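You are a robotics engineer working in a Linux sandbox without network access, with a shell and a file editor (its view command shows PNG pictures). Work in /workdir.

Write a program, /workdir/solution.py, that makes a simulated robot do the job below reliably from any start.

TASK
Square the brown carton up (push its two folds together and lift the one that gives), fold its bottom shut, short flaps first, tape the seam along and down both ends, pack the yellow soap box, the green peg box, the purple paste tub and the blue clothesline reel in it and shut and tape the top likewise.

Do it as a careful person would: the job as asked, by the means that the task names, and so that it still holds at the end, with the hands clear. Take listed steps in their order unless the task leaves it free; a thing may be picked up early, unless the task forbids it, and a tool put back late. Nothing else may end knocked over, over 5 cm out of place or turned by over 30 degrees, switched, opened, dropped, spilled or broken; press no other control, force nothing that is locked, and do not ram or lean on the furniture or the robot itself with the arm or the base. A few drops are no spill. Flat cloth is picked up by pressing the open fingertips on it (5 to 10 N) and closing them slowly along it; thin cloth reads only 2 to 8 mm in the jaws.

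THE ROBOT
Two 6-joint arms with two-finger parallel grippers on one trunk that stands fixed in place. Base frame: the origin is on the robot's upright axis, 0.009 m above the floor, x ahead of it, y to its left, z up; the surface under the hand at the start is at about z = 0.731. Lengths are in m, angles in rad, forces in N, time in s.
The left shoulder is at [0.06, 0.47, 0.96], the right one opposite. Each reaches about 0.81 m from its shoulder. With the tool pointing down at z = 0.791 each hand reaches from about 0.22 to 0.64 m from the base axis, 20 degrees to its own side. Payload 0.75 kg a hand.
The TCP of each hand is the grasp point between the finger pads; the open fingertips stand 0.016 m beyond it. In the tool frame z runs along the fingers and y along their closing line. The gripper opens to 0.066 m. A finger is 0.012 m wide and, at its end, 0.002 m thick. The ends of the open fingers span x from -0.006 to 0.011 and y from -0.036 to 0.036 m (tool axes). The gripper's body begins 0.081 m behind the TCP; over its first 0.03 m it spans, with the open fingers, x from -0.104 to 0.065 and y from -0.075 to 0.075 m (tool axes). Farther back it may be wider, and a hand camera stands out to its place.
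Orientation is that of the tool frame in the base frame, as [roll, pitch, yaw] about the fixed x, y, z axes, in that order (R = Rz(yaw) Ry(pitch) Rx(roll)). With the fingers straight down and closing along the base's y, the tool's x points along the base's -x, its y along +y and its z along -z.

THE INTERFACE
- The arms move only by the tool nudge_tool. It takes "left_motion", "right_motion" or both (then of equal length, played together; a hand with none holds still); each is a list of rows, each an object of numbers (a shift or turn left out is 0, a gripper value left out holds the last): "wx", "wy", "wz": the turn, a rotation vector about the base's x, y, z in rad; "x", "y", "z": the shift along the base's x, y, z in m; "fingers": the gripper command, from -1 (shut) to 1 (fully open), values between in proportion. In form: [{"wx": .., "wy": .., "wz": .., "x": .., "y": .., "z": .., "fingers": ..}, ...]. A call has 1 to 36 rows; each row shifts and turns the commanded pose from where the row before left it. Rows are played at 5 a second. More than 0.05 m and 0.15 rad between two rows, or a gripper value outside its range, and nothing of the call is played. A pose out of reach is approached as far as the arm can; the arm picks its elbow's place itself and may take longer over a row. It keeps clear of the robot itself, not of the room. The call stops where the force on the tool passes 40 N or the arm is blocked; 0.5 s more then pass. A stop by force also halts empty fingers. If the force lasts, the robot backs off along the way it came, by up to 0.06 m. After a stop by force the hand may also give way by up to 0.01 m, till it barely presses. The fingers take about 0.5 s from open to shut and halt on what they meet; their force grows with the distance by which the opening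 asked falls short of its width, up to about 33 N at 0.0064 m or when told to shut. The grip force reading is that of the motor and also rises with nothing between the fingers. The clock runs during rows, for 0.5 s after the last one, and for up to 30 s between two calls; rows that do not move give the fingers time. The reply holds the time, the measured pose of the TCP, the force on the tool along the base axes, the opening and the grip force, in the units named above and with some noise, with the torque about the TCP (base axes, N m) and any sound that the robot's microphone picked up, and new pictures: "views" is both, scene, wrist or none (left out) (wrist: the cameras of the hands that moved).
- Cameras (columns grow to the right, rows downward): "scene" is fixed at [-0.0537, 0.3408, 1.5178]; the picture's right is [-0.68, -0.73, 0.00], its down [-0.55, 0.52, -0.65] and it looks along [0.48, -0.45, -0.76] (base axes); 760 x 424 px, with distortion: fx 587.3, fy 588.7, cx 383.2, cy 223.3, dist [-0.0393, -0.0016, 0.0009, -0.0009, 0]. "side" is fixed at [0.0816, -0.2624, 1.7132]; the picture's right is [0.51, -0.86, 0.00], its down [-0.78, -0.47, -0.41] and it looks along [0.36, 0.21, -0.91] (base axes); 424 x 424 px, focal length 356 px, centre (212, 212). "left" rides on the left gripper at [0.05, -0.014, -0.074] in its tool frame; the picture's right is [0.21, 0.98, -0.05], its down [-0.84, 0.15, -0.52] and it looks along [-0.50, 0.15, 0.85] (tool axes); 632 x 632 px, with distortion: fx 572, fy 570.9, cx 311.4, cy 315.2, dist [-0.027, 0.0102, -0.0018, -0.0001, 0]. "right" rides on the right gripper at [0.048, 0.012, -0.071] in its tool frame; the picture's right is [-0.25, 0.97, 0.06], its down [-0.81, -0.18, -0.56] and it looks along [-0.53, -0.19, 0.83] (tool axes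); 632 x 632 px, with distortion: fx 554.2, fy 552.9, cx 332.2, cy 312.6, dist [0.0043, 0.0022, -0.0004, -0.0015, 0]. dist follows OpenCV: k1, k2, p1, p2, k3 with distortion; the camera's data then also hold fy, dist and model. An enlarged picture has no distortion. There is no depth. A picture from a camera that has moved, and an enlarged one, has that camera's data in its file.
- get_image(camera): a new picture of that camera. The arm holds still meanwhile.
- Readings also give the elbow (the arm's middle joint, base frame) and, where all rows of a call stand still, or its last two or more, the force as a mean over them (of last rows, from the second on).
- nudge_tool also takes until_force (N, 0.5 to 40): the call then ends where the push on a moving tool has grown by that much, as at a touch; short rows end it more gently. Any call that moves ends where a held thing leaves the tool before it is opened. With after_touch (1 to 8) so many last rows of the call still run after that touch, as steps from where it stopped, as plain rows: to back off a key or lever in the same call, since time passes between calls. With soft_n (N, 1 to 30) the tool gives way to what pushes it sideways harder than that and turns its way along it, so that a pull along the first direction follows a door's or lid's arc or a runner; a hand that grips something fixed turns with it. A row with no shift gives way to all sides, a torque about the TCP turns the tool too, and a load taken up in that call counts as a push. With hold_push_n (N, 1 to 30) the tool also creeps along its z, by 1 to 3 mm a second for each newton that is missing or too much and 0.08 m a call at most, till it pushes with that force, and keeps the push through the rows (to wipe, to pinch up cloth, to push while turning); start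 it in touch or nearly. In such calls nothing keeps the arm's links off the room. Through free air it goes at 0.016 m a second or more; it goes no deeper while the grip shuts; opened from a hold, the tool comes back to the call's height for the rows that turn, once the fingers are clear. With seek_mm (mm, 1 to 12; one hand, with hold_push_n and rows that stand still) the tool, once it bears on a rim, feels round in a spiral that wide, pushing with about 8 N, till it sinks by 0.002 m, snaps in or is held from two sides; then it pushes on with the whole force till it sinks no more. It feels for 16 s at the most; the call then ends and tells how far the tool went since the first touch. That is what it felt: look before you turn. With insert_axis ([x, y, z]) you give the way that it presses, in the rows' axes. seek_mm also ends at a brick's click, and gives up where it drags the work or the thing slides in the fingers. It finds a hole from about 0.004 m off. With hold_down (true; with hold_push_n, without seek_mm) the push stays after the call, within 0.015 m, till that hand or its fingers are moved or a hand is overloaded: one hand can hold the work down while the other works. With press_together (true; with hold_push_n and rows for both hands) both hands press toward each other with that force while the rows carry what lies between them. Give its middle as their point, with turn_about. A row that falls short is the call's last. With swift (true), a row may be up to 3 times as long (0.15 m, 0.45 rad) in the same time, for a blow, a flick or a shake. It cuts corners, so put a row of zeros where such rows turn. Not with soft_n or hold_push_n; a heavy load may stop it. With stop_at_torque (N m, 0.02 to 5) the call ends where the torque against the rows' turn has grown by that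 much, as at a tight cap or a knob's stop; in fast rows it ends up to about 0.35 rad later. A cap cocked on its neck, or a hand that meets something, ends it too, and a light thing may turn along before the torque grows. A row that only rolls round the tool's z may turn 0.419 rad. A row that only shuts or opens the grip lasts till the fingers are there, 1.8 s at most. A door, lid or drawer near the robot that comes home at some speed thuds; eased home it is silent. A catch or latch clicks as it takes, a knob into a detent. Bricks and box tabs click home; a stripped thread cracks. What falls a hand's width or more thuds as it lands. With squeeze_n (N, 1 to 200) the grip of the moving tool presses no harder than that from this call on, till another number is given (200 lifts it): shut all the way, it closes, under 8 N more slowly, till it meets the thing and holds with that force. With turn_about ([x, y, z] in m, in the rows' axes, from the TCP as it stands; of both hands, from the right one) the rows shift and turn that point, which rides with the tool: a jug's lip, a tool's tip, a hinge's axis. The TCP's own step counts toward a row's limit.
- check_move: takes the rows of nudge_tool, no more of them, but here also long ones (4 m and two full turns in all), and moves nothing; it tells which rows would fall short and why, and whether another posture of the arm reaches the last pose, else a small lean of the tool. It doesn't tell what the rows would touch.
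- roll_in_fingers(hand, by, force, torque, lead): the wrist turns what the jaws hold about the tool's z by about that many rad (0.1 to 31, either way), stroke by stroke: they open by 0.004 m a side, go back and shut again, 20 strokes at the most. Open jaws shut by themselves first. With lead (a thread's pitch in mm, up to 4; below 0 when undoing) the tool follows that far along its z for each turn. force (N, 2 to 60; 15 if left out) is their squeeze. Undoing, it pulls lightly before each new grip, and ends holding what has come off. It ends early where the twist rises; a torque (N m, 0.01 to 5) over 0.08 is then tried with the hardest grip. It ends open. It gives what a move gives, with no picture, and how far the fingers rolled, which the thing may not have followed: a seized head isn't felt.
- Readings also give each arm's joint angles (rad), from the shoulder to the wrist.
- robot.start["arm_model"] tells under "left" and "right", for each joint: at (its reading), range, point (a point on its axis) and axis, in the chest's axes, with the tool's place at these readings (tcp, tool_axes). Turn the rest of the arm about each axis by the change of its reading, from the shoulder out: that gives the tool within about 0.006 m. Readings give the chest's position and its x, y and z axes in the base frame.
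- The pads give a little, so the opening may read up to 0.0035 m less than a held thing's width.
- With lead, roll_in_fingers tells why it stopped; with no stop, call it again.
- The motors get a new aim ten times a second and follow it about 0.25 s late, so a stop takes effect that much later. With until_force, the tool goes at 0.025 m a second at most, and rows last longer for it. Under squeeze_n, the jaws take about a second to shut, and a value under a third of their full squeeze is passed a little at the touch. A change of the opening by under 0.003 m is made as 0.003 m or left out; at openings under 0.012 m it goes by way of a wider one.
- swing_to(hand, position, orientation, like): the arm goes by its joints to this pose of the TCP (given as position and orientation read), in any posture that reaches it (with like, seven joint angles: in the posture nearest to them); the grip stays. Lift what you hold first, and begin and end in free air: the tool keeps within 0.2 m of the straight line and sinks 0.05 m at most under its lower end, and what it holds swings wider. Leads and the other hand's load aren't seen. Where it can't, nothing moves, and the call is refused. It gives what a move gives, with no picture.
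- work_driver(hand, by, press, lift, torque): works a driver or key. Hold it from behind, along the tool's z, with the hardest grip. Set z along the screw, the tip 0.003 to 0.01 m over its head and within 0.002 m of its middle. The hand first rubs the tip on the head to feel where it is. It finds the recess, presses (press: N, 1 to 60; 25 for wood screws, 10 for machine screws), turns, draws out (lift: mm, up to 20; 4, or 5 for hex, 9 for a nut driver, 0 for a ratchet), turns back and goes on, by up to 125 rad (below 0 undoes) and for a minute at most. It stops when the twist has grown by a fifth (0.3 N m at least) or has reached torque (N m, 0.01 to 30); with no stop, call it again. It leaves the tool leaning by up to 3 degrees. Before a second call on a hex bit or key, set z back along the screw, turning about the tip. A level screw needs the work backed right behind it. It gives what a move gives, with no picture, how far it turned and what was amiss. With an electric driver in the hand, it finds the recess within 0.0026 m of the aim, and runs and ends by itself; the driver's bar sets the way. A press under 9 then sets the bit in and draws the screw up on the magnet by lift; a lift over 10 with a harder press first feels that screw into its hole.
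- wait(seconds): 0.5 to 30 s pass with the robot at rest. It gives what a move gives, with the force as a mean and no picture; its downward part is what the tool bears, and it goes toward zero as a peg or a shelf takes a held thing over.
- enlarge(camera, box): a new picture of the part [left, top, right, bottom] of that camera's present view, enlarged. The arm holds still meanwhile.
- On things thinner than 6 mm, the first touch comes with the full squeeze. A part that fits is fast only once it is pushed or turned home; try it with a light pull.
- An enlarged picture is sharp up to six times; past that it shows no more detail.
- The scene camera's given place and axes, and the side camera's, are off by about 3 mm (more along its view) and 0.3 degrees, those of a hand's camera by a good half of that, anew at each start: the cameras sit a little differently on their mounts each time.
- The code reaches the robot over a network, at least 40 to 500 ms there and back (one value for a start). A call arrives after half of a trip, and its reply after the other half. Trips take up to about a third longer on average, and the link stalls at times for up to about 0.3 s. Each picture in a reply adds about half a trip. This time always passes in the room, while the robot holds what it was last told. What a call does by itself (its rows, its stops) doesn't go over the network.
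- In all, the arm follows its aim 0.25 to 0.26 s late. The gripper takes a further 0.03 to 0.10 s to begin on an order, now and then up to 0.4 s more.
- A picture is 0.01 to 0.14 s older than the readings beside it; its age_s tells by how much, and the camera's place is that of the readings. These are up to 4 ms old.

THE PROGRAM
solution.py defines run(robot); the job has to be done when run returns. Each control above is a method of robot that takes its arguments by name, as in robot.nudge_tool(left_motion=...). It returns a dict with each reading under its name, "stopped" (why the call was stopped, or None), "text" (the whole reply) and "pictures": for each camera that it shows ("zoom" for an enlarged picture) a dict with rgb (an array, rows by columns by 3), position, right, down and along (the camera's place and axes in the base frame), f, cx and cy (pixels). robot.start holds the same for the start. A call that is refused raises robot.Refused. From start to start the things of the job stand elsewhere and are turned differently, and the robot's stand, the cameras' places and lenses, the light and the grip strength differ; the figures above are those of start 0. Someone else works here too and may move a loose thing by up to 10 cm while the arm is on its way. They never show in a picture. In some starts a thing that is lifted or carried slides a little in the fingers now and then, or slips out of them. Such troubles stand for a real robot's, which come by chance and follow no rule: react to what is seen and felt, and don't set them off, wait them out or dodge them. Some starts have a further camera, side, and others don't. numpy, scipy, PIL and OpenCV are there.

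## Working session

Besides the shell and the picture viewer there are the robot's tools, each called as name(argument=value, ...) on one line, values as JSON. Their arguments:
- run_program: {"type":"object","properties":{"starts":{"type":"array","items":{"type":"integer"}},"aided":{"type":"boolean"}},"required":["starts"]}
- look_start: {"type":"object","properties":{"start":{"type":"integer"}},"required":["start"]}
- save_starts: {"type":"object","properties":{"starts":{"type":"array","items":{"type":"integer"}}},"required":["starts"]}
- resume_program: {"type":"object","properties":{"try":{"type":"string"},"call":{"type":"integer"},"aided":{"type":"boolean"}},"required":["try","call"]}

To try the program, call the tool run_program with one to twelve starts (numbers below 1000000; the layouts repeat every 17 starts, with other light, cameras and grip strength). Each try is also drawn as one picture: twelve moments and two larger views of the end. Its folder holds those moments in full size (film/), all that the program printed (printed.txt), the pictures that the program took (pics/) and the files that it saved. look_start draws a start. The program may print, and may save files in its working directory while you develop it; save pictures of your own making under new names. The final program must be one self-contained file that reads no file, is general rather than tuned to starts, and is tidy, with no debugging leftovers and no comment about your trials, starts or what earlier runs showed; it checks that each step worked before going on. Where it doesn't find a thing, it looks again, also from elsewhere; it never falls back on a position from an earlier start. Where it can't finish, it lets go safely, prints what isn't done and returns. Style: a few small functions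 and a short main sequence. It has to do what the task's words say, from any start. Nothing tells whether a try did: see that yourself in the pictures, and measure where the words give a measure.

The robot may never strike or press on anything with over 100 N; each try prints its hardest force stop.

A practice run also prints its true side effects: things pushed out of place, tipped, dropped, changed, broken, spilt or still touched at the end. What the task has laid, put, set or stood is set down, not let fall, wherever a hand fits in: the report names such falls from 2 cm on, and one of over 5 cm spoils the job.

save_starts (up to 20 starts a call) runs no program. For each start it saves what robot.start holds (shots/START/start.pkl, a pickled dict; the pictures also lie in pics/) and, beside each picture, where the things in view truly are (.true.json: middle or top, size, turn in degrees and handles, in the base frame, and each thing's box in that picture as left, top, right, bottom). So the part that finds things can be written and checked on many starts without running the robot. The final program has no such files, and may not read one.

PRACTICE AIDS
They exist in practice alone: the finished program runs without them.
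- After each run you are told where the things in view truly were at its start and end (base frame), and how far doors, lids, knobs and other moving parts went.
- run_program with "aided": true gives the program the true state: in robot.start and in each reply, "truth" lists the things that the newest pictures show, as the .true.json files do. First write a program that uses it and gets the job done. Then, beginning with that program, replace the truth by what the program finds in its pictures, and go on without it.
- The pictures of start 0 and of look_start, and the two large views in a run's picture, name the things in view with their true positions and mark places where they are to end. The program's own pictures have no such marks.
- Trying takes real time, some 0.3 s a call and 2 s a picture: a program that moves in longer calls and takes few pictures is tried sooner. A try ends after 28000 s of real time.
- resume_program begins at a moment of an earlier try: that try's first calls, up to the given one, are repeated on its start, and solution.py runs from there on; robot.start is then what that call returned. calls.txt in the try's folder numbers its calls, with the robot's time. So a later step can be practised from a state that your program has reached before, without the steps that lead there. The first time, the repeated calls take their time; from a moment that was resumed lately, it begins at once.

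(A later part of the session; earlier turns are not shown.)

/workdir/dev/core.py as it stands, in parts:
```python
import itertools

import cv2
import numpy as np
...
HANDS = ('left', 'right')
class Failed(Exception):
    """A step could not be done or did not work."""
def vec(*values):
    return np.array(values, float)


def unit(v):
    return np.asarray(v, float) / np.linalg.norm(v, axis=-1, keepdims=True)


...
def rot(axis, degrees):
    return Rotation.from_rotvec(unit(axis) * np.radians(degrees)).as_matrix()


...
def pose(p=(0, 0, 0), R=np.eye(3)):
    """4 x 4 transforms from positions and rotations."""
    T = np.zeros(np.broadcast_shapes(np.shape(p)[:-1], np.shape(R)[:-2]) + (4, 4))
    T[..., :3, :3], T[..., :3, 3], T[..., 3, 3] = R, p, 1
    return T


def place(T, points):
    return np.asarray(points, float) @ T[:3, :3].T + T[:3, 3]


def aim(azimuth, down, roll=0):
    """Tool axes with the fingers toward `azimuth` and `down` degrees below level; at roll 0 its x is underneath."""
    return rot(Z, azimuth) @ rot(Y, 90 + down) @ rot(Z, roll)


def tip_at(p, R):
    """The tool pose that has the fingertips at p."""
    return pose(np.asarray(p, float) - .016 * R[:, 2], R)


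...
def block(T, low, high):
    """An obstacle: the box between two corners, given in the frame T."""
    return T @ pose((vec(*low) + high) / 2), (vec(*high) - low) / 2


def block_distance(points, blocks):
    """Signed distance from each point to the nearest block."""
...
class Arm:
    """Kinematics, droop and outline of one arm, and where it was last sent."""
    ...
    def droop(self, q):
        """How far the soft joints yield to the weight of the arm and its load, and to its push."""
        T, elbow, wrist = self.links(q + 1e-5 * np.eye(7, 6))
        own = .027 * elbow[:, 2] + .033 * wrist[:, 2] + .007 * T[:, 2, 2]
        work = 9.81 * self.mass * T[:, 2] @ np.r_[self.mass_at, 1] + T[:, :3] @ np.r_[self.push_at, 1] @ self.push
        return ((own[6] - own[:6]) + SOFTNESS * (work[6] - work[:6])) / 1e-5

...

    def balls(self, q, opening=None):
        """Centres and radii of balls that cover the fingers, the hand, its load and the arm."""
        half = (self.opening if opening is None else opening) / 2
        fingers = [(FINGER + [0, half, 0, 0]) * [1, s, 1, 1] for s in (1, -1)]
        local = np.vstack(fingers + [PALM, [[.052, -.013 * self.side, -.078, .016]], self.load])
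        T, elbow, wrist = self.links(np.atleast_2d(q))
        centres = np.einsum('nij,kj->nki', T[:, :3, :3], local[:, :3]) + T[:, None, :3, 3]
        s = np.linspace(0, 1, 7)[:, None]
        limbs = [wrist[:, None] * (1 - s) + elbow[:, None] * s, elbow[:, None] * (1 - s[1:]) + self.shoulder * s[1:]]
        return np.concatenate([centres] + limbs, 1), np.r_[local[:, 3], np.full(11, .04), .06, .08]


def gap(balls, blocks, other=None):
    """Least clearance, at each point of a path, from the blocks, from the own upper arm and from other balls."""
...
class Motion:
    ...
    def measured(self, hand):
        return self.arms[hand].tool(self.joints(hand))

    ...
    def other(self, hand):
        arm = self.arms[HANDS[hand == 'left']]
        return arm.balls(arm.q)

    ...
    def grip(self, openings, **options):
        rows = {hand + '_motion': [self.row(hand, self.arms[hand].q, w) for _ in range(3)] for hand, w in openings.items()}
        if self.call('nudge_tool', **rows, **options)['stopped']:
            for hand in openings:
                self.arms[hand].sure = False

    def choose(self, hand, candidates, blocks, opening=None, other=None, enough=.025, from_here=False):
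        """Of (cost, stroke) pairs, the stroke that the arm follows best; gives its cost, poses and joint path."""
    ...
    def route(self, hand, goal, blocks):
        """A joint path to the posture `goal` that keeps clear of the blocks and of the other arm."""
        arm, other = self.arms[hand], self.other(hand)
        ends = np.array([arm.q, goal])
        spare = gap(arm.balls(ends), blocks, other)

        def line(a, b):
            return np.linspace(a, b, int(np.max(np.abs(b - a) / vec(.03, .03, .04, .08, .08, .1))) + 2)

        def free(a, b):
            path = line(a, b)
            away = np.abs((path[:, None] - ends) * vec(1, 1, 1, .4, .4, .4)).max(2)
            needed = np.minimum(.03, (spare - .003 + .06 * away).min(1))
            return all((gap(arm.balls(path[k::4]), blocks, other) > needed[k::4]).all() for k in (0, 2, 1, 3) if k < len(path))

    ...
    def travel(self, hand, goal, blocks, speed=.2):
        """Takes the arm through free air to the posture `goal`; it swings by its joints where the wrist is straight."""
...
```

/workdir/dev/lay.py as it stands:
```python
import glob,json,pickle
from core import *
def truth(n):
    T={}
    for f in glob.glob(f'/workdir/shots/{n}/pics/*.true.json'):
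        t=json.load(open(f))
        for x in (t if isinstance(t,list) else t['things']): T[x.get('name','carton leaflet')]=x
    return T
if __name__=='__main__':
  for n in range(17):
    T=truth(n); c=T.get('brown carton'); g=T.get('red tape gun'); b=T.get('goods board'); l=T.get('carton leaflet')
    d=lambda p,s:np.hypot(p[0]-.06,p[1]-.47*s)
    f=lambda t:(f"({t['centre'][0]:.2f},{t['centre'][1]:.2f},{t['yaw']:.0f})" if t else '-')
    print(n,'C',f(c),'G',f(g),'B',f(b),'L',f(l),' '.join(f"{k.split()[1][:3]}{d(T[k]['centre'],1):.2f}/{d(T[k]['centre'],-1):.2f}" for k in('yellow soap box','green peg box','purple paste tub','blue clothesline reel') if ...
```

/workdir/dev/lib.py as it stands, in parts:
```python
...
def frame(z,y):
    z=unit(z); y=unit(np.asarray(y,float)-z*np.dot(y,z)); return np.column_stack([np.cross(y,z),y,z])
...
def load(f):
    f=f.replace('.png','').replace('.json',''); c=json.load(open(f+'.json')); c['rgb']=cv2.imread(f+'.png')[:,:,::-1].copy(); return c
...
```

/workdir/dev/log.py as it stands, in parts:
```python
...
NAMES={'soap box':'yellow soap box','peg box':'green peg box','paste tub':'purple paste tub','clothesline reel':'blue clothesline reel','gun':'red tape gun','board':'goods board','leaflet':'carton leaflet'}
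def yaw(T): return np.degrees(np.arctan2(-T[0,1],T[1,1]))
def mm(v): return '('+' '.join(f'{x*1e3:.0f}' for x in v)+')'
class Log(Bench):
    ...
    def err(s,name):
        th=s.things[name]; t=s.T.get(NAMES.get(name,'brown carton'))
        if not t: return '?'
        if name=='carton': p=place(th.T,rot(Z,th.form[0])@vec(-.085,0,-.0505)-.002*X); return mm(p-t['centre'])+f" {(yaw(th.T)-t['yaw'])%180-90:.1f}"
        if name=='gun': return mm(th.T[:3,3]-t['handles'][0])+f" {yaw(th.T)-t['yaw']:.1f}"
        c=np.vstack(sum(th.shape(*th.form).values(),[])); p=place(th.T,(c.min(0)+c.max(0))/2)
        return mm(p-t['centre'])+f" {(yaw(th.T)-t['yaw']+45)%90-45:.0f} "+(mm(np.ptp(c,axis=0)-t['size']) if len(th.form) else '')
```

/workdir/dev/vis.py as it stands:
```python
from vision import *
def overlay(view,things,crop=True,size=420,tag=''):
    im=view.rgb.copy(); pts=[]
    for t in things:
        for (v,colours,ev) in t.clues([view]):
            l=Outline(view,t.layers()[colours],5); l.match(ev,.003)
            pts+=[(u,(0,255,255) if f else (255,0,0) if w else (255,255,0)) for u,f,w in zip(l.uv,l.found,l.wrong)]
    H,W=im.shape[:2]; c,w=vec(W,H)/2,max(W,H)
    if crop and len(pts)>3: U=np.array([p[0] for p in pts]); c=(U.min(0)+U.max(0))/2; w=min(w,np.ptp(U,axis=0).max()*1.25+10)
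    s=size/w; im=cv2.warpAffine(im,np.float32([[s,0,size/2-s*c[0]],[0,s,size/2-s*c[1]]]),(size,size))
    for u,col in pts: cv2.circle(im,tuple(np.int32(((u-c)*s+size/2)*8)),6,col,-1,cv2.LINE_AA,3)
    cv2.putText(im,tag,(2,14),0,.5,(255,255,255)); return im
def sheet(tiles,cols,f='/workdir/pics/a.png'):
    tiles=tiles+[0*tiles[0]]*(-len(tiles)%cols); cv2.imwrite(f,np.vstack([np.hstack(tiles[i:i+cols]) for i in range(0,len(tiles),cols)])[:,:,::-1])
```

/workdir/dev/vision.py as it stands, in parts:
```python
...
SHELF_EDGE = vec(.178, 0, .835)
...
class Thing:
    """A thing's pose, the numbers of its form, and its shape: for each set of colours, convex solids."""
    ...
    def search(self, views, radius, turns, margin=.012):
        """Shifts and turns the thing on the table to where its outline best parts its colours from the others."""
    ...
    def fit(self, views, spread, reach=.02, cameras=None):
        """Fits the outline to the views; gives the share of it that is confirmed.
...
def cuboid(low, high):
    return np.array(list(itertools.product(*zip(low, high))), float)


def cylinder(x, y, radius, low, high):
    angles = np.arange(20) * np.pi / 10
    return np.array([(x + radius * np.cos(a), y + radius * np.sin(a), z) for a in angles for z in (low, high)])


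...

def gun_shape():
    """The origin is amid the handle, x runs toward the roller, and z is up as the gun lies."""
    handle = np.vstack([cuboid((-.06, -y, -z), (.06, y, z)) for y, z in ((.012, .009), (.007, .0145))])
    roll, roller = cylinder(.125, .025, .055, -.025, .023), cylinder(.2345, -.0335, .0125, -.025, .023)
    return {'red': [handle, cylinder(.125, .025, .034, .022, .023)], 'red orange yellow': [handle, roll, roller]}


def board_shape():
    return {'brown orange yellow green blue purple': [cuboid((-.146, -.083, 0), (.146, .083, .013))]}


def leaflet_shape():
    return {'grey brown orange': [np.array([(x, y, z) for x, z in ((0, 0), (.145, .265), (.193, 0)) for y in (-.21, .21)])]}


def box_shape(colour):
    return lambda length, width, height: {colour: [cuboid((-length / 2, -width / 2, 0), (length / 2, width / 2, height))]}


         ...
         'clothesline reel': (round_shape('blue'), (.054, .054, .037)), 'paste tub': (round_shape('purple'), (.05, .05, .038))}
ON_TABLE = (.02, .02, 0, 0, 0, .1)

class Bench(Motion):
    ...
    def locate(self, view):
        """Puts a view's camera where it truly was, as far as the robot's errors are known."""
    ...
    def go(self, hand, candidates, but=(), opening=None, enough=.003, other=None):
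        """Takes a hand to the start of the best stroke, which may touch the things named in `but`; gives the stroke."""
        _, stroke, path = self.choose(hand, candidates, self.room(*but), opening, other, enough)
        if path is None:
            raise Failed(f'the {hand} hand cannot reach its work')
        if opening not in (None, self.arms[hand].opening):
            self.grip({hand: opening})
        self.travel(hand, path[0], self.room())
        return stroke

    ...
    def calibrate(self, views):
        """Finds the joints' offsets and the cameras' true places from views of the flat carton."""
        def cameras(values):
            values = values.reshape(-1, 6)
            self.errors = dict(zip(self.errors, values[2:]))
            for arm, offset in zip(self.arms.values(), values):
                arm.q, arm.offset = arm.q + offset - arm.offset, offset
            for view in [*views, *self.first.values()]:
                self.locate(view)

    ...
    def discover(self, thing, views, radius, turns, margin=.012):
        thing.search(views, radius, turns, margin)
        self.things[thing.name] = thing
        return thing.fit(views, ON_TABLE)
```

View /workdir/pics/a.png

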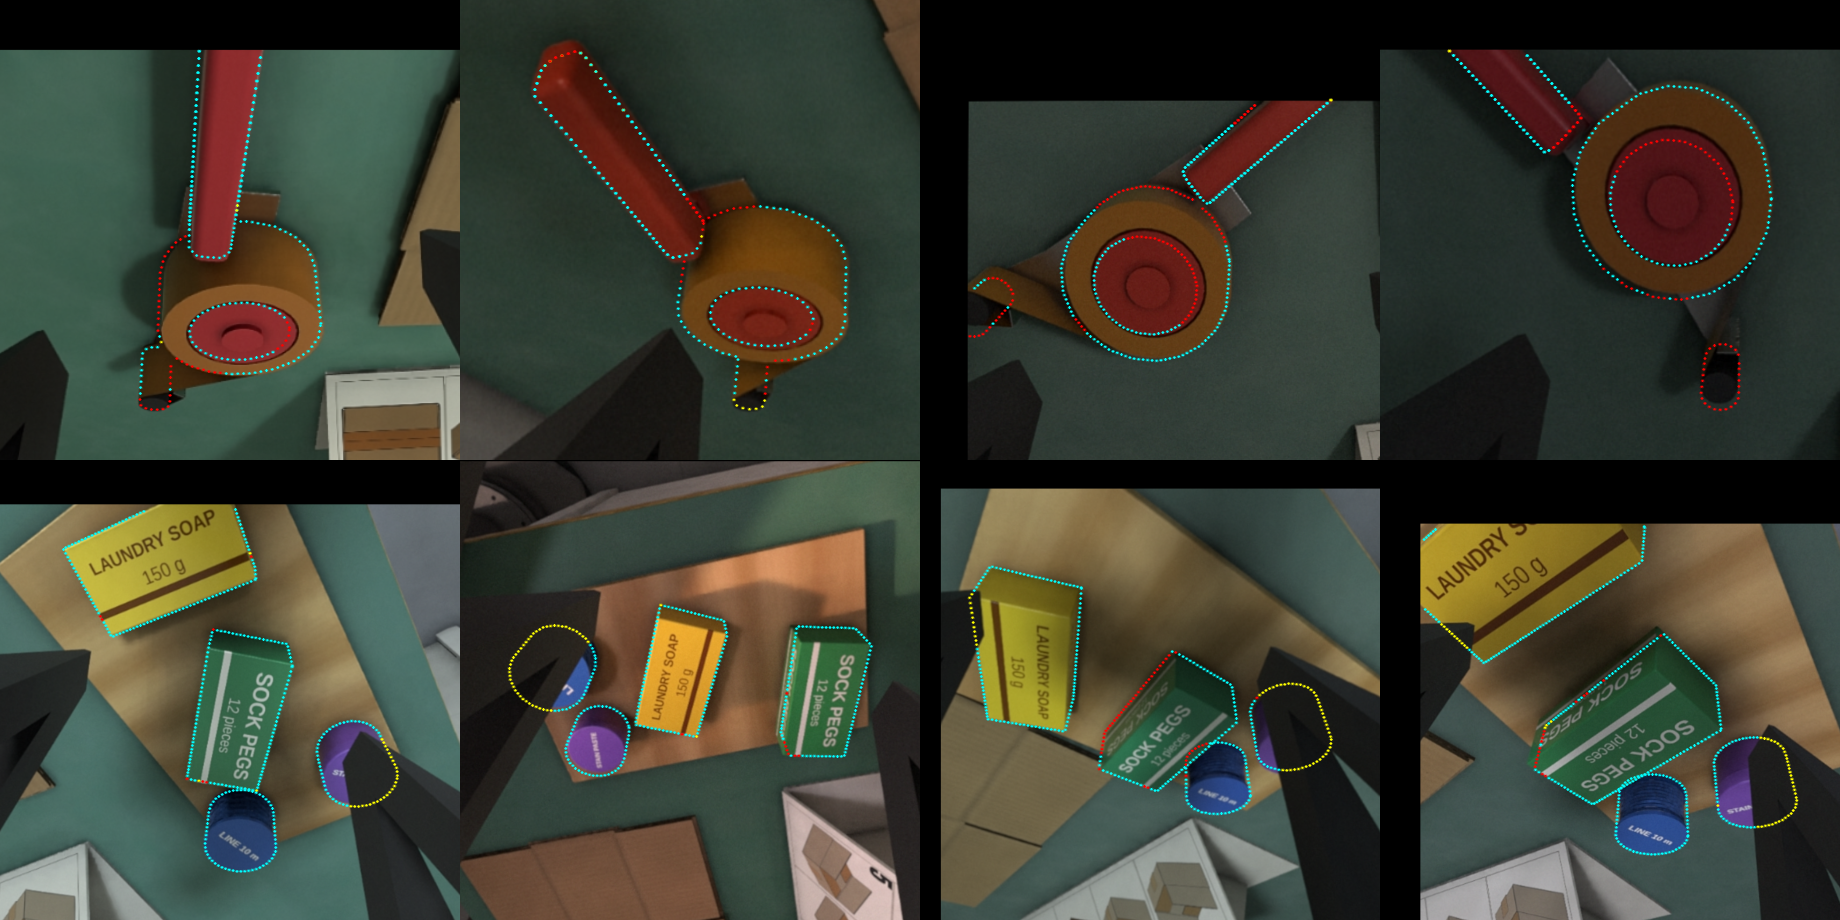

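```bash
cd /workdir/dev && cat > t4.py <<'E'
from log import *
from lay import truth
S=set()
for n in range(34):
    T=truth(n); g=T.get('red tape gun'); b=T.get('goods board'); l=T.get('carton leaflet')
    for t in (g,b,l):
        if t: S.add(tuple(t['size']))
print(sorted(S))
def gs(x0,x1,hy,hz,c,rx,ry,rr,dr,top):
    handle=np.vstack([cuboid((x0+a,-hy+b,-hz+d),(x1-a,hy-b,hz-d)) for a,b,d in ((0,c,c),(c,0,c),(c,c,0))])
    roll=cylinder(rx,ry,rr,-.025,top)
    strip=np.array([(x,y,z) for x,y in ((rx+rr*.72,ry+rr*.69),(.2435,-.025),(.247,-.0335)) for z in (-.025,top)])
    return {'red':[handle,cylinder(rx,ry,dr,top-.001,top)],'red orange yellow':[handle,roll,strip]}
tiles=[]
for n in (5,4,30,7):
    b,views,full,zb,w=pickle.load(open(f'/workdir/runs/073_start{n}/cal.pkl','rb')); b.calibrate(views)
    for v in full+zb+w: b.locate(v)
    t=b.T['red tape gun']; G=pose(t['handles'][0],rot(Z,t['yaw'])); g=b.things['gun']=Thing('gun',gs,G,(-.06,.06,.013,.015,.005,.125,.025,.054,.037,.023))
    q=g.fit([w[1]]+full+views,(.005,.005,0,0,0,.02)+(.0005,)+(.003,)*9,.012); print(n,b.err('gun'),b.err('carton'),round(q,2),(g.form*1e3).round(1))
    tiles.append(overlay(w[1],[g],size=450))
sheet(tiles,4)
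E
python3 t4.py
```

```text
[(0.166, 0.292, 0.013), (0.173, 0.274, 0.013), (0.176, 0.27, 0.012), (0.176, 0.288, 0.011), (0.178, 0.263, 0.012), (0.179, 0.292, 0.012), (0.18, 0.292, 0.013), (0.182, 0.268, 0.012), (0.183, 0.276, 0.011), (0.183, 0.284, 0.012), (0.189, 0.261, 0.013), (0.193, 0.265, 0.012), (0.193, 0.283, 0.012), (0.194, 0.291, 0.013), (0.194, 0.298, 0.013), (0.195, 0.259, 0.013), (0.307, 0.125, 0.058), (0.42, 0.193, 0.265)]
5 (7 5 0) -0.1 (3 2 1) 0.0 0.74 [-60.   60.8  10.6  14.1   6.4 126.9  24.6  51.3  36.5  27.5]
4 (-1 2 0) -0.2 (-4 1 1) -0.4 0.86 [-60.1  63.4  11.   16.1   4.2 125.8  24.5  52.2  35.8  25.3]
30 (0 -3 0) -0.4 (-1 -1 -0) 0.3 0.79 [-60.1  60.3   9.3  16.1   1.8 127.7  26.7  53.6  36.6  25. ]
7 (3 1 0) 0.3 (-2 -5 -0) -0.1 0.72 [-60.   63.6  11.   15.9   4.7 123.1  26.4  52.1  36.7  26.1]
```

View /workdir/pics/a.png

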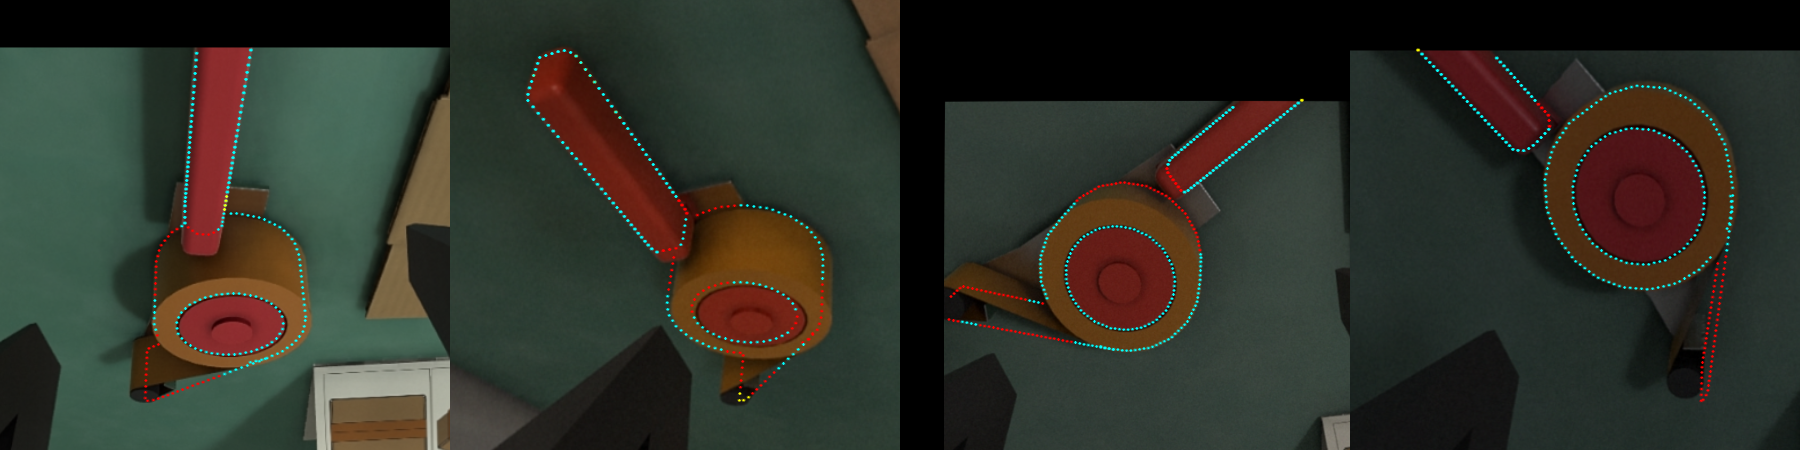

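```bash
cd /workdir/dev && python3 - <<'E'
import re
s=open('vision.py').read()
a=s.index("def gun_shape():"); b=s.index("def leaflet_shape")
s=s[:a]+'''def gun_shape():
    """The origin is amid the handle, x runs toward the roller, and z is up as the gun lies."""
    handle = np.vstack([cuboid((-x, -y, -z), (.069, y, z)) for x, y, z in (.056, .008, .011) + .004 * np.eye(3)])
    strip = np.array([(x, y, z) for x, y in ((.172, .052), (.224, -.04)) for z in (-.024, .024)])
    tape = [cylinder(.125, .025, .0545, -.024, .024), strip, cylinder(*ROLLER[:2], .0125, -.024, .024)]
    return {'red': [handle, cylinder(.125, .025, .0365, .024, .025)], 'red orange yellow': [handle] + tape}


def board_shape(length, width):
    return {'brown orange yellow green blue purple': [cuboid((-length / 2, -width / 2, 0), (length / 2, width / 2, .012))]}


'''+s[b:]
a=s.index("def box_shape"); b=s.index("ON_TABLE =")
s=s[:a]+'''def box_shape(colour, length, width, height):
    return {colour: [cuboid((-length / 2, -width / 2, 0), (length / 2, width / 2, height))]}


def round_shape(colour, width, height):
    return {colour: [cylinder(0, 0, width / 2, 0, height)]}


GOODS = {'soap box': (partial(box_shape, 'yellow'), (.09, .05, .034)),
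         'peg box': (partial(box_shape, 'green'), (.1, .052, .038)),
         'clothesline reel': (partial(round_shape, 'blue'), (.054, .037)),
         'paste tub': (partial(round_shape, 'purple'), (.05, .038))}
ROLLER = vec(.2345, -.0335, 0)
'''+s[b:]
open('vision.py','w').write(s)
s=open('core.py').read().replace("import itertools\n","import itertools\nfrom functools import partial\n",1); open('core.py','w').write(s)
E
cat > t4.py <<'E'
from log import *
from lay import truth
import json
L={}
for n in range(17):
    T={}
    for k in (n+34,n+51,n+17,n): T.update(truth(k))
    for f in glob.glob('/workdir/runs/073_start*/cal.pkl'):
        if int(f.split('start')[1].split('/')[0])%17==n: T={**pickle.load(open(f,'rb'))[0].T,**T}
    c=T['brown carton']; F=pose((*c['centre'][:2],c['foot_top_z'][0]),rot(Z,c['yaw']+90)); I=np.linalg.inv(F)
    f=lambda k:(mm(place(I,T[k].get('handles',[T[k]['centre']])[0] if k=='red tape gun' else T[k]['centre'])[:2])+f"{(T[k]['yaw']-c['yaw']-90+90)%180-90:.0f}") if k in T else '-'
    g=[place(I@pose(T[k]['centre'],rot(Z,T[k]['yaw'])),cuboid(-vec(*T[k]['size'])/2,vec(*T[k]['size'])/2))[:,1].min() for k in list(NAMES.values())[:4] if k in T]
    b=T.get('goods board'); gapb=b and block_distance(place(F,[(0,.124,.006)]),[(pose(b['centre'],rot(Z,b['yaw'])),vec(*b['size'])/2)])
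    print(n,mm(F[:3,3]),round(yaw(F)),'gun',f('red tape gun'),'board',f('goods board'),'gap',gapb,'goods',round(min(g)-.124,3),'leaf',f('carton leaflet')); L[n]=T
pickle.dump(L,open('layouts.pkl','wb'))
for k in list(NAMES.values())[:4]: s=np.array([T[k]['size'] for T in L.values() if k in T]); print(k,s.min(0),s.max(0))
E
python3 t4.py
```

```text
0 (299 -134 731) 2 gun (9 -526)53 board (196 249)-82 gap [0.068] goods 0.053 leaf (371 -174)83
1 (456 -69 743) -4 gun - board (78 294)88 gap [0.086] goods 0.073 leaf -
2 (428 -156 748) 2 gun - board (39 316)-82 gap [0.088] goods 0.111 leaf -
3 (410 -124 735) -2 gun - board - gap None goods 0.112 leaf -
4 (425 -99 736) 41 gun (-62 -437)-10 board (176 287)-90 gap [0.079] goods 0.076 leaf (325 -80)89
5 (429 -85 742) -2 gun (-48 -403)-8 board (114 296)-83 gap [0.074] goods 0.094 leaf (311 -101)-87
6 (413 4 738) -4 gun - board (173 239)77 gap [0.063] goods 0.033 leaf (312 -145)-88
7 (445 -163 749) 11 gun (-90 -490)27 board (164 265)78 gap [0.077] goods 0.045 leaf (314 -140)81
8 (357 -50 741) 7 gun - board (114 265)77 gap [0.067] goods 0.07 leaf (364 33)89
9 (383 -171 739) -16 gun - board (-42 258)-82 gap [0.042] goods 0.053 leaf (303 -35)-81
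10 (373 -131 743) 2 gun - board (28 245)-84 gap [0.027] goods 0.068 leaf (330 -102)87
11 (413 -245 737) -13 gun (30 -385)-22 board (9 241)-87 gap [0.02] goods 0.04 leaf -
12 (311 -283 736) 2 gun (-154 -399)3 board (81 299)87 gap [0.088] goods 0.082 leaf (282 -147)89
13 (332 -87 743) 8 gun (-38 -356)-63 board (114 227)-86 gap [0.005] goods 0.032 leaf (326 -121)88
14 (424 -91 748) 14 gun - board (151 264)-83 gap [0.044] goods 0.061 leaf -
15 (375 -163 739) -3 gun - board (-30 282)-65 gap [0.067] goods 0.062 leaf (316 58)-84
16 (337 -134 741) 10 gun - board (151 285)74 gap [0.105] goods 0.066 leaf (365 -115)71
yellow soap box [0.084 0.047 0.032] [0.096 0.053 0.036]
green peg box [0.094 0.049 0.036] [0.106 0.055 0.04 ]
purple paste tub [0.046 0.046 0.035] [0.053 0.053 0.041]
blue clothesline reel [0.05  0.05  0.034] [0.058 0.058 0.039]
```

```bash
cd /workdir/dev
python3 - <<'E'
s=open('core.py').read()
s=s.replace('''    def balls(self, q, opening=None):''','''    def strain(self, q):
        """The torque with which the load's weight would swivel it between the pads."""
        R = self.tool(q)[..., :3, :3]
        return 9.81 * self.mass * np.abs(R[..., 2, :] @ np.cross(Y, self.mass_at))

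    def balls(self, q, opening=None):''')
s=s.replace('''            path = line(a, b)
            away =''','''            path = line(a, b)
            if arm.strain(path).max() > max(.26, arm.strain(ends).max() + .01):
                return False
            away =''')
s=s.replace('''keeps clear of the blocks and of the other arm."""''','''keeps clear of the blocks and the other arm and spares the grip."""')
s=s.replace("X, Y, Z = np.eye(3)\n","X, Y, Z = np.eye(3)\nNONE = np.zeros(3)\n")
s=s.replace("bear=np.zeros(3)","bear=NONE").replace("np.zeros(6), np.zeros(3)","np.zeros(6), NONE").replace(".066, np.zeros(3), .016",".066, NONE, .016").replace("0., np.zeros(3)","0., NONE")
s=s.replace("import itertools\nfrom functools import partial\n","from functools import partial\nfrom itertools import product\n").replace("itertools.product","product").replace("from scipy import ndimage, optimize\n","from numpy.linalg import inv, norm\nfrom scipy import ndimage\n").replace("np.linalg.norm","norm").replace("np.linalg.inv","inv")
open('core.py','w').write(s)
s=open('vision.py').read().replace("itertools.product","product").replace("np.linalg.norm","norm").replace("np.linalg.inv","inv")
s=s.replace('''    def clues(self, views):''','''    def corners(self):
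        return np.concatenate(self.solids())

    def blocks(self, whole=True):
        """One block round the whole thing, or one round each of its solids."""
        solids = list(self.shape(*self.form).values())[-1]
        return [block(self.T, solid.min(0), solid.max(0)) for solid in ([np.vstack(solids)] if whole else solids)]

    def clues(self, views):''')
s=s.replace("np.concatenate(thing.solids())","thing.corners()")
s=s.replace("        self.things = {}\n","        self.things, self.held, self.table = {}, {}, None\n")
s=s.replace("ON_TABLE = (.02, .02, 0, 0, 0, .1)\n","ON_TABLE = (.02, .02, .001, 0, 0, .1)\nIN_HAND = (.006, .006, .006, .1, .1, .1)\n")
a=s.index("    def room(self"); b=s.index("    def watch(")
s=s[:a]+'''    def views(self, thing, enlarged=True):
        """New pictures from the fixed cameras and from the hands' cameras that face the thing."""
        hands = [hand for hand in HANDS
                 if np.mean(unit(place(inv(self.measured(hand) @ self.mounts[hand]), thing.corners()))[:, 2] > .85) > .2]
        return [self.view(camera, enlarged and thing) for camera in self.fixed + hands]

    def room(self, *but):
        """The obstacles: the table, the robot's shelf and all things but the named and the held ones."""
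        blocks = [block(np.eye(4), (0, -1.2, .5), (1.5, 1.2, self.table)), block(pose(SHELF_EDGE), (-.5, -.62, -.3), (0, .62, 0))]
        for name, thing in self.things.items():
            if name == 'leaflet':
                blocks.append(block(thing.T @ pose(R=rot(Y, 28.7)), (0, -.21, 0), (.03, .21, .3)))
            elif name not in but and name not in self.held:
                blocks += thing.blocks(name != 'gun')
        return blocks

    def rate(self, hand, candidates, opening, but=('carton',), enough=.01):
        """The cost of the best of the strokes."""
        return self.choose(hand, candidates, self.room(*but), opening, None, enough)[0]

    def go(self, hand, candidates, opening=None, but=('carton',), enough=.01, other=None):
        """Takes a hand to the start of the best stroke, which may touch the things named in `but`; gives the stroke."""
        _, stroke, path = self.choose(hand, candidates, self.room(*but), opening, other, enough)
        if path is None:
            raise Failed(f'the {hand} hand cannot reach its work')
        if opening not in (None, self.arms[hand].opening):
            self.grip({hand: opening})
        self.travel(hand, path[0], self.room())
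        return stroke

'''+s[b:]
s=s.replace("self.go(hand, candidates, (), .066, .04, self.other(hand))","self.go(hand, candidates, .066, (), .04, self.other(hand))")
a=s.index("    def discover(")
s=s[:a]+'''    def discover(self, thing, views, radius, turns, forms=()):
        """Searches the views for a thing on the table; gives the share of its outline that is confirmed."""
        thing.search(views, radius, turns, np.clip(np.ptp(thing.corners(), axis=0).max() / 25, .008, .015))
        self.things[thing.name] = thing
        return thing.fit(views, ON_TABLE + forms)

    def find(self, hand, thing, radius, turns, forms=()):
        """Looks for a thing from one place after another."""
        centre, form = thing.T, thing.form
        for turn, down in ((0, 65), (40, 50), (-40, 50)):
            thing.T, thing.form = centre, form
            self.watch(hand, thing, turn, down=down)
            if self.discover(thing, self.views(thing, False), radius, turns, forms) > SURE:
                return
        raise Failed(f'the {thing.name} is not to be seen')

    def look(self, thing, forms=(), spread=ON_TABLE):
        """Sees anew where a thing is, also if it has been moved; gives how far it is from where it was expected."""
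        before = thing.T, thing.form
        expected = thing.corners()
        if thing.fit(self.views(thing), spread + forms, .03) < SURE:
            thing.T, thing.form = before
            if self.discover(thing, self.views(thing, False), .12, range(-30, 31, 10), forms) < SURE:
                thing.T, thing.form = before
                raise Failed(f'the {thing.name} is not as expected')
        return norm(thing.corners() - expected, axis=1).mean()

    def carry(self, hand, thing, mass, mass_at=NONE, push_at=NONE):
        """Sees how a hand holds a thing, and makes it that hand's load; gives the tool's pose in the thing's frame."""
        arm, tool = self.arms[hand], self.measured(hand)
        if self.width(hand) < .012:
            raise Failed(f'the {thing.name} is not in the hand')
        if thing.name in self.held:
            thing.T = tool @ inv(self.held[thing.name])
        thing.fit([self.view(hand)], IN_HAND, .015)
        self.held[thing.name], local = inv(thing.T) @ tool, inv(tool) @ thing.T
        corners = thing.corners()[::len(thing.corners()) // 50 * 2 + 1]
        arm.load = np.insert(place(inv(tool), corners), 3, .003, 1)
        arm.mass, arm.mass_at, arm.push_at = mass, place(local, mass_at), place(local, push_at)
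        return self.held[thing.name]

    def release(self, hand, thing, opening):
        arm = self.arms[hand]
        thing.T = self.tool(hand) @ inv(self.held.pop(thing.name))
        arm.load, arm.mass, arm.push, arm.push_at = np.zeros((0, 4)), 0., NONE, .016 * Z
        self.grip({hand: min(opening, .066)}, squeeze_n=200)
'''
s=s.replace("IN_HAND = (.006, .006, .006, .1, .1, .1)\n","IN_HAND = (.006, .006, .006, .1, .1, .1)\nSURE = .5\n")
open('vision.py','w').write(s)
E
cat > job1.py <<'E'
from vision import *

# ---------------------------------------------------------------- surveying the table

def bed(carton):
    """The frame on the table amid the wall on which the carton lies; x points away from the robot."""
    return carton.T @ pose(rot(Z, carton.form[0]) @ vec(-.085, 0, -.0505) - .004 * X, rot(Y, 90))


def survey(bench):
    """Finds the things of the job, and the errors of the arms and cameras."""
    first = list(bench.first.values())
    carton = Thing('carton', carton_shape, pose(SHELF_EDGE + (.17, -.2, -.088), rot(Y, -90)), (-88, 0, 0, 0, 0, 0))
    bench.discover(carton, first, .25, range(-48, 49, 8))
    F = bed(carton)
    bench.table = F[2, 3]
    board = Thing('board', board_shape, F @ pose((.08, .27, 0)), (.28, .183), [carton])
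    leaflet = Thing('leaflet', leaflet_shape, F @ pose((.23, -.06, 0)), (), [carton, board])
    bench.discover(board, first, .15, range(-30, 31, 10))
    bench.discover(leaflet, first, .14, range(-24, 25, 6))
    carton.rivals = [board]
    bench.find('right', carton, .1, range(-24, 25, 8))
    views = []
    for hand, (turn, roll, down, distance) in product(HANDS, ((35, 90, 55, .4), (0, 160, 45, .4), (-35, -90, 55, .4),
                                                              (0, -30, 65, .28), (20, 45, 50, .28), (0, 0, 45, .45))):
        bench.watch(hand, carton, turn, roll, down, distance)
        views.append(bench.view(hand))
    if bench.calibrate(views + [bench.view(camera, carton) for camera in bench.fixed]) < SURE:
        raise Failed('the cameras do not agree on the carton')
    F = bed(carton)
    bench.table = board.T[2, 3] = leaflet.T[2, 3] = F[2, 3]
    gun = Thing('gun', gun_shape, F @ pose((-.05, -.43, .029)))
    bench.find('right', gun, .2, range(-90, 91, 8))
    bench.find('left', board, .03, (-8, 0, 8), (.01, .01))
    views += [bench.view(camera) for camera in bench.first]
    leaflet.fit(views, ON_TABLE)
    carton.rivals = [board, gun]
    views = bench.views(board)
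    for name, (shape, size) in GOODS.items():
        good, forms = Thing(name, shape, board.T @ pose(.012 * Z), size), tuple(.04 * vec(*size))
        if bench.discover(good, views, .2, range(0, 180, 15), forms) < SURE:
            bench.find('left', Thing(name, shape, board.T @ pose(.012 * Z), size), .25, range(0, 180, 15), forms)


# ---------------------------------------------------------------- squaring the carton up

def stop_strokes(F, slide):
    """The left fingertips stand on the table at the left fold, and later push the carton `slide` to the right."""
    def stroke(turn, down, roll):
        return [F @ tip_at((0, y, z), aim(turn - 90, lean, roll)) for y, z, lean in
                ((.13, .05, down), (.13, .004, down), (.127, .004, down), (.127 - slide, .004, min(down, 52)), (.17 - slide, .07, 45))]
    return [(abs(turn) / 15 + (70 - down) / 16, stroke(turn, down, roll))
            for turn, down, roll in product((0, 15, 30, 45), (70, 62, 54, 46), (-90, 90))]


def in_fold(F, angle, roll):
    """The right fingertips in the groove of the right fold when the walls stand at the angle."""
    return F @ tip_at(vec(0, -.121, .005) + rot(X, -angle) @ vec(0, -.171, 0), aim(90, np.interp(angle, (40, 90), (48, 70)), roll))


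def lift_strokes(F, slide):
    """The right fingertips feel the table, take the right fold and lead it up and over."""
    def stroke(down, roll):
        start = [F @ tip_at((0, y, z), aim(90, lean, roll)) for y, z, lean in
                 ((-.3, .05, down), (-.3, .004, down), (-.3, .011, down), (-.288, .011, down), (-.285, .05, down), (-.285, .05, 48))]
        return start + [in_fold(F @ pose(-slide * Y * np.interp(a, (40, 70), (0, 1))), a, roll) for a in range(20, 131, 10)]
    return [((down - 74) / 6, stroke(down, roll)) for down, roll in product((74, 82, 90), (90, -90))]
E
cat > t5.py <<'E'
from fake import *
from job1 import *
for n in range(17):
    b=Dry(Fake(n)); F=bed(b.things['carton']); o=[]
    for s in (0,.04,.08):
        for h,c in (('left',stop_strokes(F,s)),('right',lift_strokes(F,s))):
            r,st,path=b.choose(h,c,b.room('carton'),0,None,.003); o.append(f"{r:5.1f}"+(f"#{[i for i,x in enumerate(c) if x[1] is st][0]:<2} g{gap(b.arms[h].balls(path,0),b.room('carton')).min()*1e3:3.0f}" if st else '        '))
    print(f'{n:2}',' | '.join(o))
E
cat > fake.py <<'E'
"""kinematic stand-in for the robot, and a Bench that knows the truth"""
from log import *
class Fake:
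    class Refused(Exception): pass
    def __init__(s,n):
        s.n=n; s.start=pickle.load(open(f'/workdir/shots/{n}/start.pkl','rb')); s.a={h:Arm(h) for h in HANDS}
        for h,a in s.a.items(): q=np.delete(s.start[h+'_joint angles'],2)*a.signs; a.q=q-a.droop(q); a.sent=a.tool()
        s.r=dict(s.start,text='',stopped=None)
GUNS={1:(302,101,55),2:(347,110,-28),3:(318,108,42),6:(327,143,-30),8:(315,132,0),9:(350,165,-55),10:(350,170,0),14:(320,88,20),15:(333,128,45),16:(325,132,-3)}
class Dry(Log):
    def __init__(s,robot):
        Log.__init__(s,robot); n=robot.n%17; T=pickle.load(open('/workdir/dev/layouts.pkl','rb'))[n]; c=T['brown carton']; s.table=zt=c['foot_top_z'][0]
        F=pose((*c['centre'][:2],zt),rot(Z,c['yaw']+90)); at=lambda t,z,turn=0: pose((*t['centre'][:2],z),rot(Z,t['yaw']+turn))
        add=lambda *a: s.things.update({a[0]:Thing(*a)})
        add('carton',carton_shape,F@pose((-.0505,-.085,.007),rot(Y,-90)),(-88,0,0,0,0,0))
        t=T.get('goods board',dict(centre=(.53,.18),yaw=85,size=(.19,.28))); add('board',board_shape,at(t,zt,90),t['size'][1::-1])
        t=T.get('carton leaflet'); add('leaflet',leaflet_shape,at(t,zt,(t['yaw']+180)%180-90-t['yaw'])@pose(-.0965*X) if t else F@pose((.21,-.08,0)))
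        t=T.get('red tape gun')
        if t: add('gun',gun_shape,pose(t['handles'][0],rot(Z,t['yaw'])))
        else: u,v,a=GUNS[n]; add('gun',gun_shape,pose((.05+(263-v)/333,(155-u)/333,zt+.029),rot(Z,a))@pose((-.125,-.025,0)))
        for k,(shape,size) in GOODS.items():
            t=T.get(NAMES[k]) or dict(centre=place(s.things['board'].T,(-.1,.05,0)),yaw=0,size=size); add(k,shape,at(t,zt+.012),t['size'][-len(size):])
    def joints(s,h): return Log.joints(s,h) if s.arms[h].q is None else s.arms[h].q
    def width(s,h): return max(s.arms[h].opening,.025)
    def call(s,name,**k): return dict(s.robot.r,heard='rip')
    def watch(s,*a,**k): pass
    def view(s,*a): return None
    def look(s,*a,**k): return 0
    def find(s,*a,**k): pass
Thing.fit=lambda *a,**k: 1
E
python3 t5.py
```

```text
  File "<stdin>", line 111
    '''
    ^
SyntaxError: unterminated triple-quoted string literal (detected at line 113)
Traceback (most recent call last):
  File "/workdir/dev/t5.py", line 6, in <module>
    for h,c in (('left',stop_strokes(F,s)),('right',lift_strokes(F,s))):
                        ~~~~~~~~~~~~^^^^^
  File "/workdir/dev/job1.py", line 53, in stop_strokes
    for turn, down, roll in product((0, 15, 30, 45), (70, 62, 54, 46), (-90, 90))]
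                            ^^^^^^^
NameError: name 'product' is not defined
```

```bash
ls -t /tmp/bash_jobs.*/ | head -3; d=$(ls -td /tmp/bash_jobs.*/* | sed -n 2p); ls $d
```

```text
7a454637f3e8
dev
pics
runs
shots
solution.py
start0
```

```bash
cd /workdir/dev && cat > /tmp/p.py <<'E'
s=open('core.py').read()
s=s.replace('''    def balls(self, q, opening=None):''','''    def strain(self, q):
        """The torque with which the load's weight would swivel it between the pads."""
        R = self.tool(q)[..., :3, :3]
        return 9.81 * self.mass * np.abs(R[..., 2, :] @ np.cross(Y, self.mass_at))

    def balls(self, q, opening=None):''')
s=s.replace('''            path = line(a, b)
            away =''','''            path = line(a, b)
            if arm.strain(path).max() > max(.26, arm.strain(ends).max() + .01):
                return False
            away =''')
s=s.replace("keeps clear of the blocks and of the other arm.","keeps clear of the blocks and the other arm and spares the grip.")
s=s.replace("X, Y, Z = np.eye(3)\n","X, Y, Z = np.eye(3)\nNONE = np.zeros(3)\n")
s=s.replace("bear=np.zeros(3)","bear=NONE").replace("np.zeros(6), np.zeros(3)","np.zeros(6), NONE").replace(".066, np.zeros(3), .016",".066, NONE, .016").replace("0., np.zeros(3)","0., NONE")
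s=s.replace("import itertools\nfrom functools import partial\n","from functools import partial\nfrom itertools import product\n").replace("itertools.product","product").replace("from scipy import ndimage, optimize\n","from numpy.linalg import inv, norm\nfrom scipy import ndimage\n").replace("np.linalg.norm","norm").replace("np.linalg.inv","inv")
open('core.py','w').write(s)
s=open('vision.py').read().replace("itertools.product","product").replace("np.linalg.norm","norm").replace("np.linalg.inv","inv")
s=s.replace("np.concatenate(thing.solids())","thing.corners()")
s=s.replace('''    def clues(self, views):''','''    def corners(self):
        return np.concatenate(self.solids())

    def blocks(self, whole=True):
        """One block round the whole thing, or one round each of its solids."""
        solids = list(self.shape(*self.form).values())[-1]
        return [block(self.T, solid.min(0), solid.max(0)) for solid in ([np.vstack(solids)] if whole else solids)]

    def clues(self, views):''')
s=s.replace("        self.things = {}\n","        self.things, self.held, self.table = {}, {}, None\n")
s=s.replace("ON_TABLE = (.02, .02, 0, 0, 0, .1)\n","ON_TABLE = (.02, .02, .001, 0, 0, .1)\nIN_HAND = (.006, .006, .006, .1, .1, .1)\nSURE = .5\n")
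a=s.index("    def room(self"); b=s.index("    def watch(")
s=s[:a]+'''    def views(self, thing, enlarged=True):
        """New pictures from the fixed cameras and from the hands' cameras that face the thing."""
        hands = [hand for hand in HANDS
                 if np.mean(unit(place(inv(self.measured(hand) @ self.mounts[hand]), thing.corners()))[:, 2] > .85) > .2]
        return [self.view(camera, enlarged and thing) for camera in self.fixed + hands]

    def room(self, *but):
        """The obstacles: the table, the robot's shelf and all things but the named and the held ones."""
        blocks = [block(np.eye(4), (0, -1.2, .5), (1.5, 1.2, self.table)), block(pose(SHELF_EDGE), (-.5, -.62, -.3), (0, .62, 0))]
        for name, thing in self.things.items():
            if name == 'leaflet':
                blocks.append(block(thing.T @ pose(R=rot(Y, 28.7)), (0, -.21, 0), (.03, .21, .3)))
            elif name not in but and name not in self.held:
                blocks += thing.blocks(name != 'gun')
        return blocks

    def rate(self, hand, candidates, opening, but=('carton',), enough=.01):
        """The cost of the best of the strokes."""
        return self.choose(hand, candidates, self.room(*but), opening, None, enough)[0]

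    def go(self, hand, candidates, opening=None, but=('carton',), enough=.01, other=None):
        """Takes a hand to the start of the best stroke, which may touch the things named in `but`; gives the stroke."""
        _, stroke, path = self.choose(hand, candidates, self.room(*but), opening, other, enough)
        if path is None:
            raise Failed(f'the {hand} hand cannot reach its work')
        if opening not in (None, self.arms[hand].opening):
            self.grip({hand: opening})
        self.travel(hand, path[0], self.room())
        return stroke

'''+s[b:]
s=s.replace("self.go(hand, candidates, (), .066, .04, self.other(hand))","self.go(hand, candidates, .066, (), .04, self.other(hand))")
a=s.index("    def discover(")
s=s[:a]+'''    def discover(self, thing, views, radius, turns, forms=()):
        """Searches the views for a thing on the table; gives the share of its outline that is confirmed."""
        thing.search(views, radius, turns, np.clip(np.ptp(thing.corners(), axis=0).max() / 25, .008, .015))
        self.things[thing.name] = thing
        return thing.fit(views, ON_TABLE + forms)

    def find(self, hand, thing, radius, turns, forms=()):
        """Looks for a thing from one place after another."""
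        centre, form = thing.T, thing.form
        for turn, down in ((0, 65), (40, 50), (-40, 50)):
            thing.T, thing.form = centre, form
            self.watch(hand, thing, turn, down=down)
            if self.discover(thing, self.views(thing, False), radius, turns, forms) > SURE:
                return
        raise Failed(f'the {thing.name} is not to be seen')

    def look(self, thing, forms=(), spread=ON_TABLE):
        """Sees anew where a thing is, also if it has been moved; gives how far it is from where it was expected."""
        before = thing.T, thing.form
        expected = thing.corners()
        if thing.fit(self.views(thing), spread + forms, .03) < SURE:
            thing.T, thing.form = before
            if self.discover(thing, self.views(thing, False), .12, range(-30, 31, 10), forms) < SURE:
                thing.T, thing.form = before
                raise Failed(f'the {thing.name} is not as expected')
        return norm(thing.corners() - expected, axis=1).mean()

    def carry(self, hand, thing, mass, mass_at=NONE, push_at=NONE):
        """Sees how a hand holds a thing, and makes it that hand's load; gives the tool's pose in the thing's frame."""
        arm, tool = self.arms[hand], self.measured(hand)
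        if self.width(hand) < .012:
            raise Failed(f'the {thing.name} is not in the hand')
        if thing.name in self.held:
            thing.T = tool @ inv(self.held[thing.name])
        thing.fit([self.view(hand)], IN_HAND, .015)
        self.held[thing.name], local = inv(thing.T) @ tool, inv(tool) @ thing.T
        corners = thing.corners()[::len(thing.corners()) // 50 * 2 + 1]
        arm.load = np.insert(place(inv(tool), corners), 3, .003, 1)
        arm.mass, arm.mass_at, arm.push_at = mass, place(local, mass_at), place(local, push_at)
        return self.held[thing.name]

    def release(self, hand, thing, opening):
        arm = self.arms[hand]
        thing.T = self.tool(hand) @ inv(self.held.pop(thing.name))
        arm.load, arm.mass, arm.push, arm.push_at = np.zeros((0, 4)), 0., NONE, .016 * Z
        self.grip({hand: min(opening, .066)}, squeeze_n=200)
'''
open('vision.py','w').write(s)
E
python3 /tmp/p.py && python3 t5.py
```

```text
 0   0.5#0  g  2 |   0.1#0  g  3 |   0.3#0  g  2 |   0.1#0  g  3 |   0.3#0  g  2 |   0.1#0  g  3
 1   2.7#0  g-10 |   0.1#0  g  3 |   0.3#0  g  2 |   0.1#0  g  3 |   0.3#0  g  2 |   0.1#0  g  3
 2   1.3#8  g  2 |   0.1#0  g  3 |   0.3#0  g  2 |   0.1#0  g  3 |   1.5#8  g  2 |   0.1#0  g  3
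 3   1.3#8  g  2 |   0.1#0  g  3 |   0.3#0  g  2 |   0.1#0  g  3 |   0.3#0  g  2 |   0.1#0  g  3
 4   1.5#9  g  2 |   inf         |   1.3#9  g  2 |   inf         |   1.3#9  g  2 |   inf        
 5   1.4#0  g -4 |   0.1#0  g  3 |   0.3#0  g  2 |   0.1#0  g  3 |   0.3#0  g  2 |   0.1#0  g  3
 6   0.3#0  g  2 |   0.1#0  g  3 |   0.3#0  g  2 |   0.1#0  g  3 |   0.3#0  g  2 |   0.1#0  g  3
 7   0.4#0  g  1 |   0.1#0  g  3 |   0.3#0  g  2 |   0.1#0  g  3 |   2.1#0  g  2 |   0.1#0  g  3
 8   3.5#14 g -2 |   0.1#0  g  3 |   3.6#0  g-15 |   0.1#0  g  3 |   0.3#0  g  2 |   0.1#0  g  3
 9   5.0#4  g-14 |   0.1#0  g  3 |   2.3#16 g  2 |   0.1#0  g  3 |   2.8#16 g  2 |   0.1#0  g  3
10   4.1#0  g-17 |   0.1#0  g  3 |   2.9#0  g-11 |   0.1#0  g  3 |   0.3#0  g  2 |   0.1#0  g  3
11   8.0#22 g-11 |   0.1#0  g  3 |   inf         |   0.1#0  g  3 |   inf         |   0.1#0  g  3
12   4.0#4  g-10 |   4.6#0  g-20 |   5.6#10 g  2 |   4.6#0  g-20 |   inf         |   4.6#0  g-20
13   4.5#0  g-16 |   0.1#0  g  3 |   3.3#0  g-11 |   0.1#0  g  3 |   3.0#0  g-11 |   0.1#0  g  3
14   0.5#0  g  2 |   0.1#0  g  3 |   0.3#0  g  2 |   0.1#0  g  3 |   0.3#0  g  2 |   0.1#0  g  3
15   2.5#0  g -9 |   0.1#0  g  3 |   0.3#0  g  2 |   0.1#0  g  3 |   0.9#0  g  2 |   0.1#0  g  3
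16   2.0#0  g  1 |   2.6#2  g -3 |   1.3#0  g  2 |   2.6#2  g -3 |   0.8#0  g  2 |   2.6#2  g -3
```

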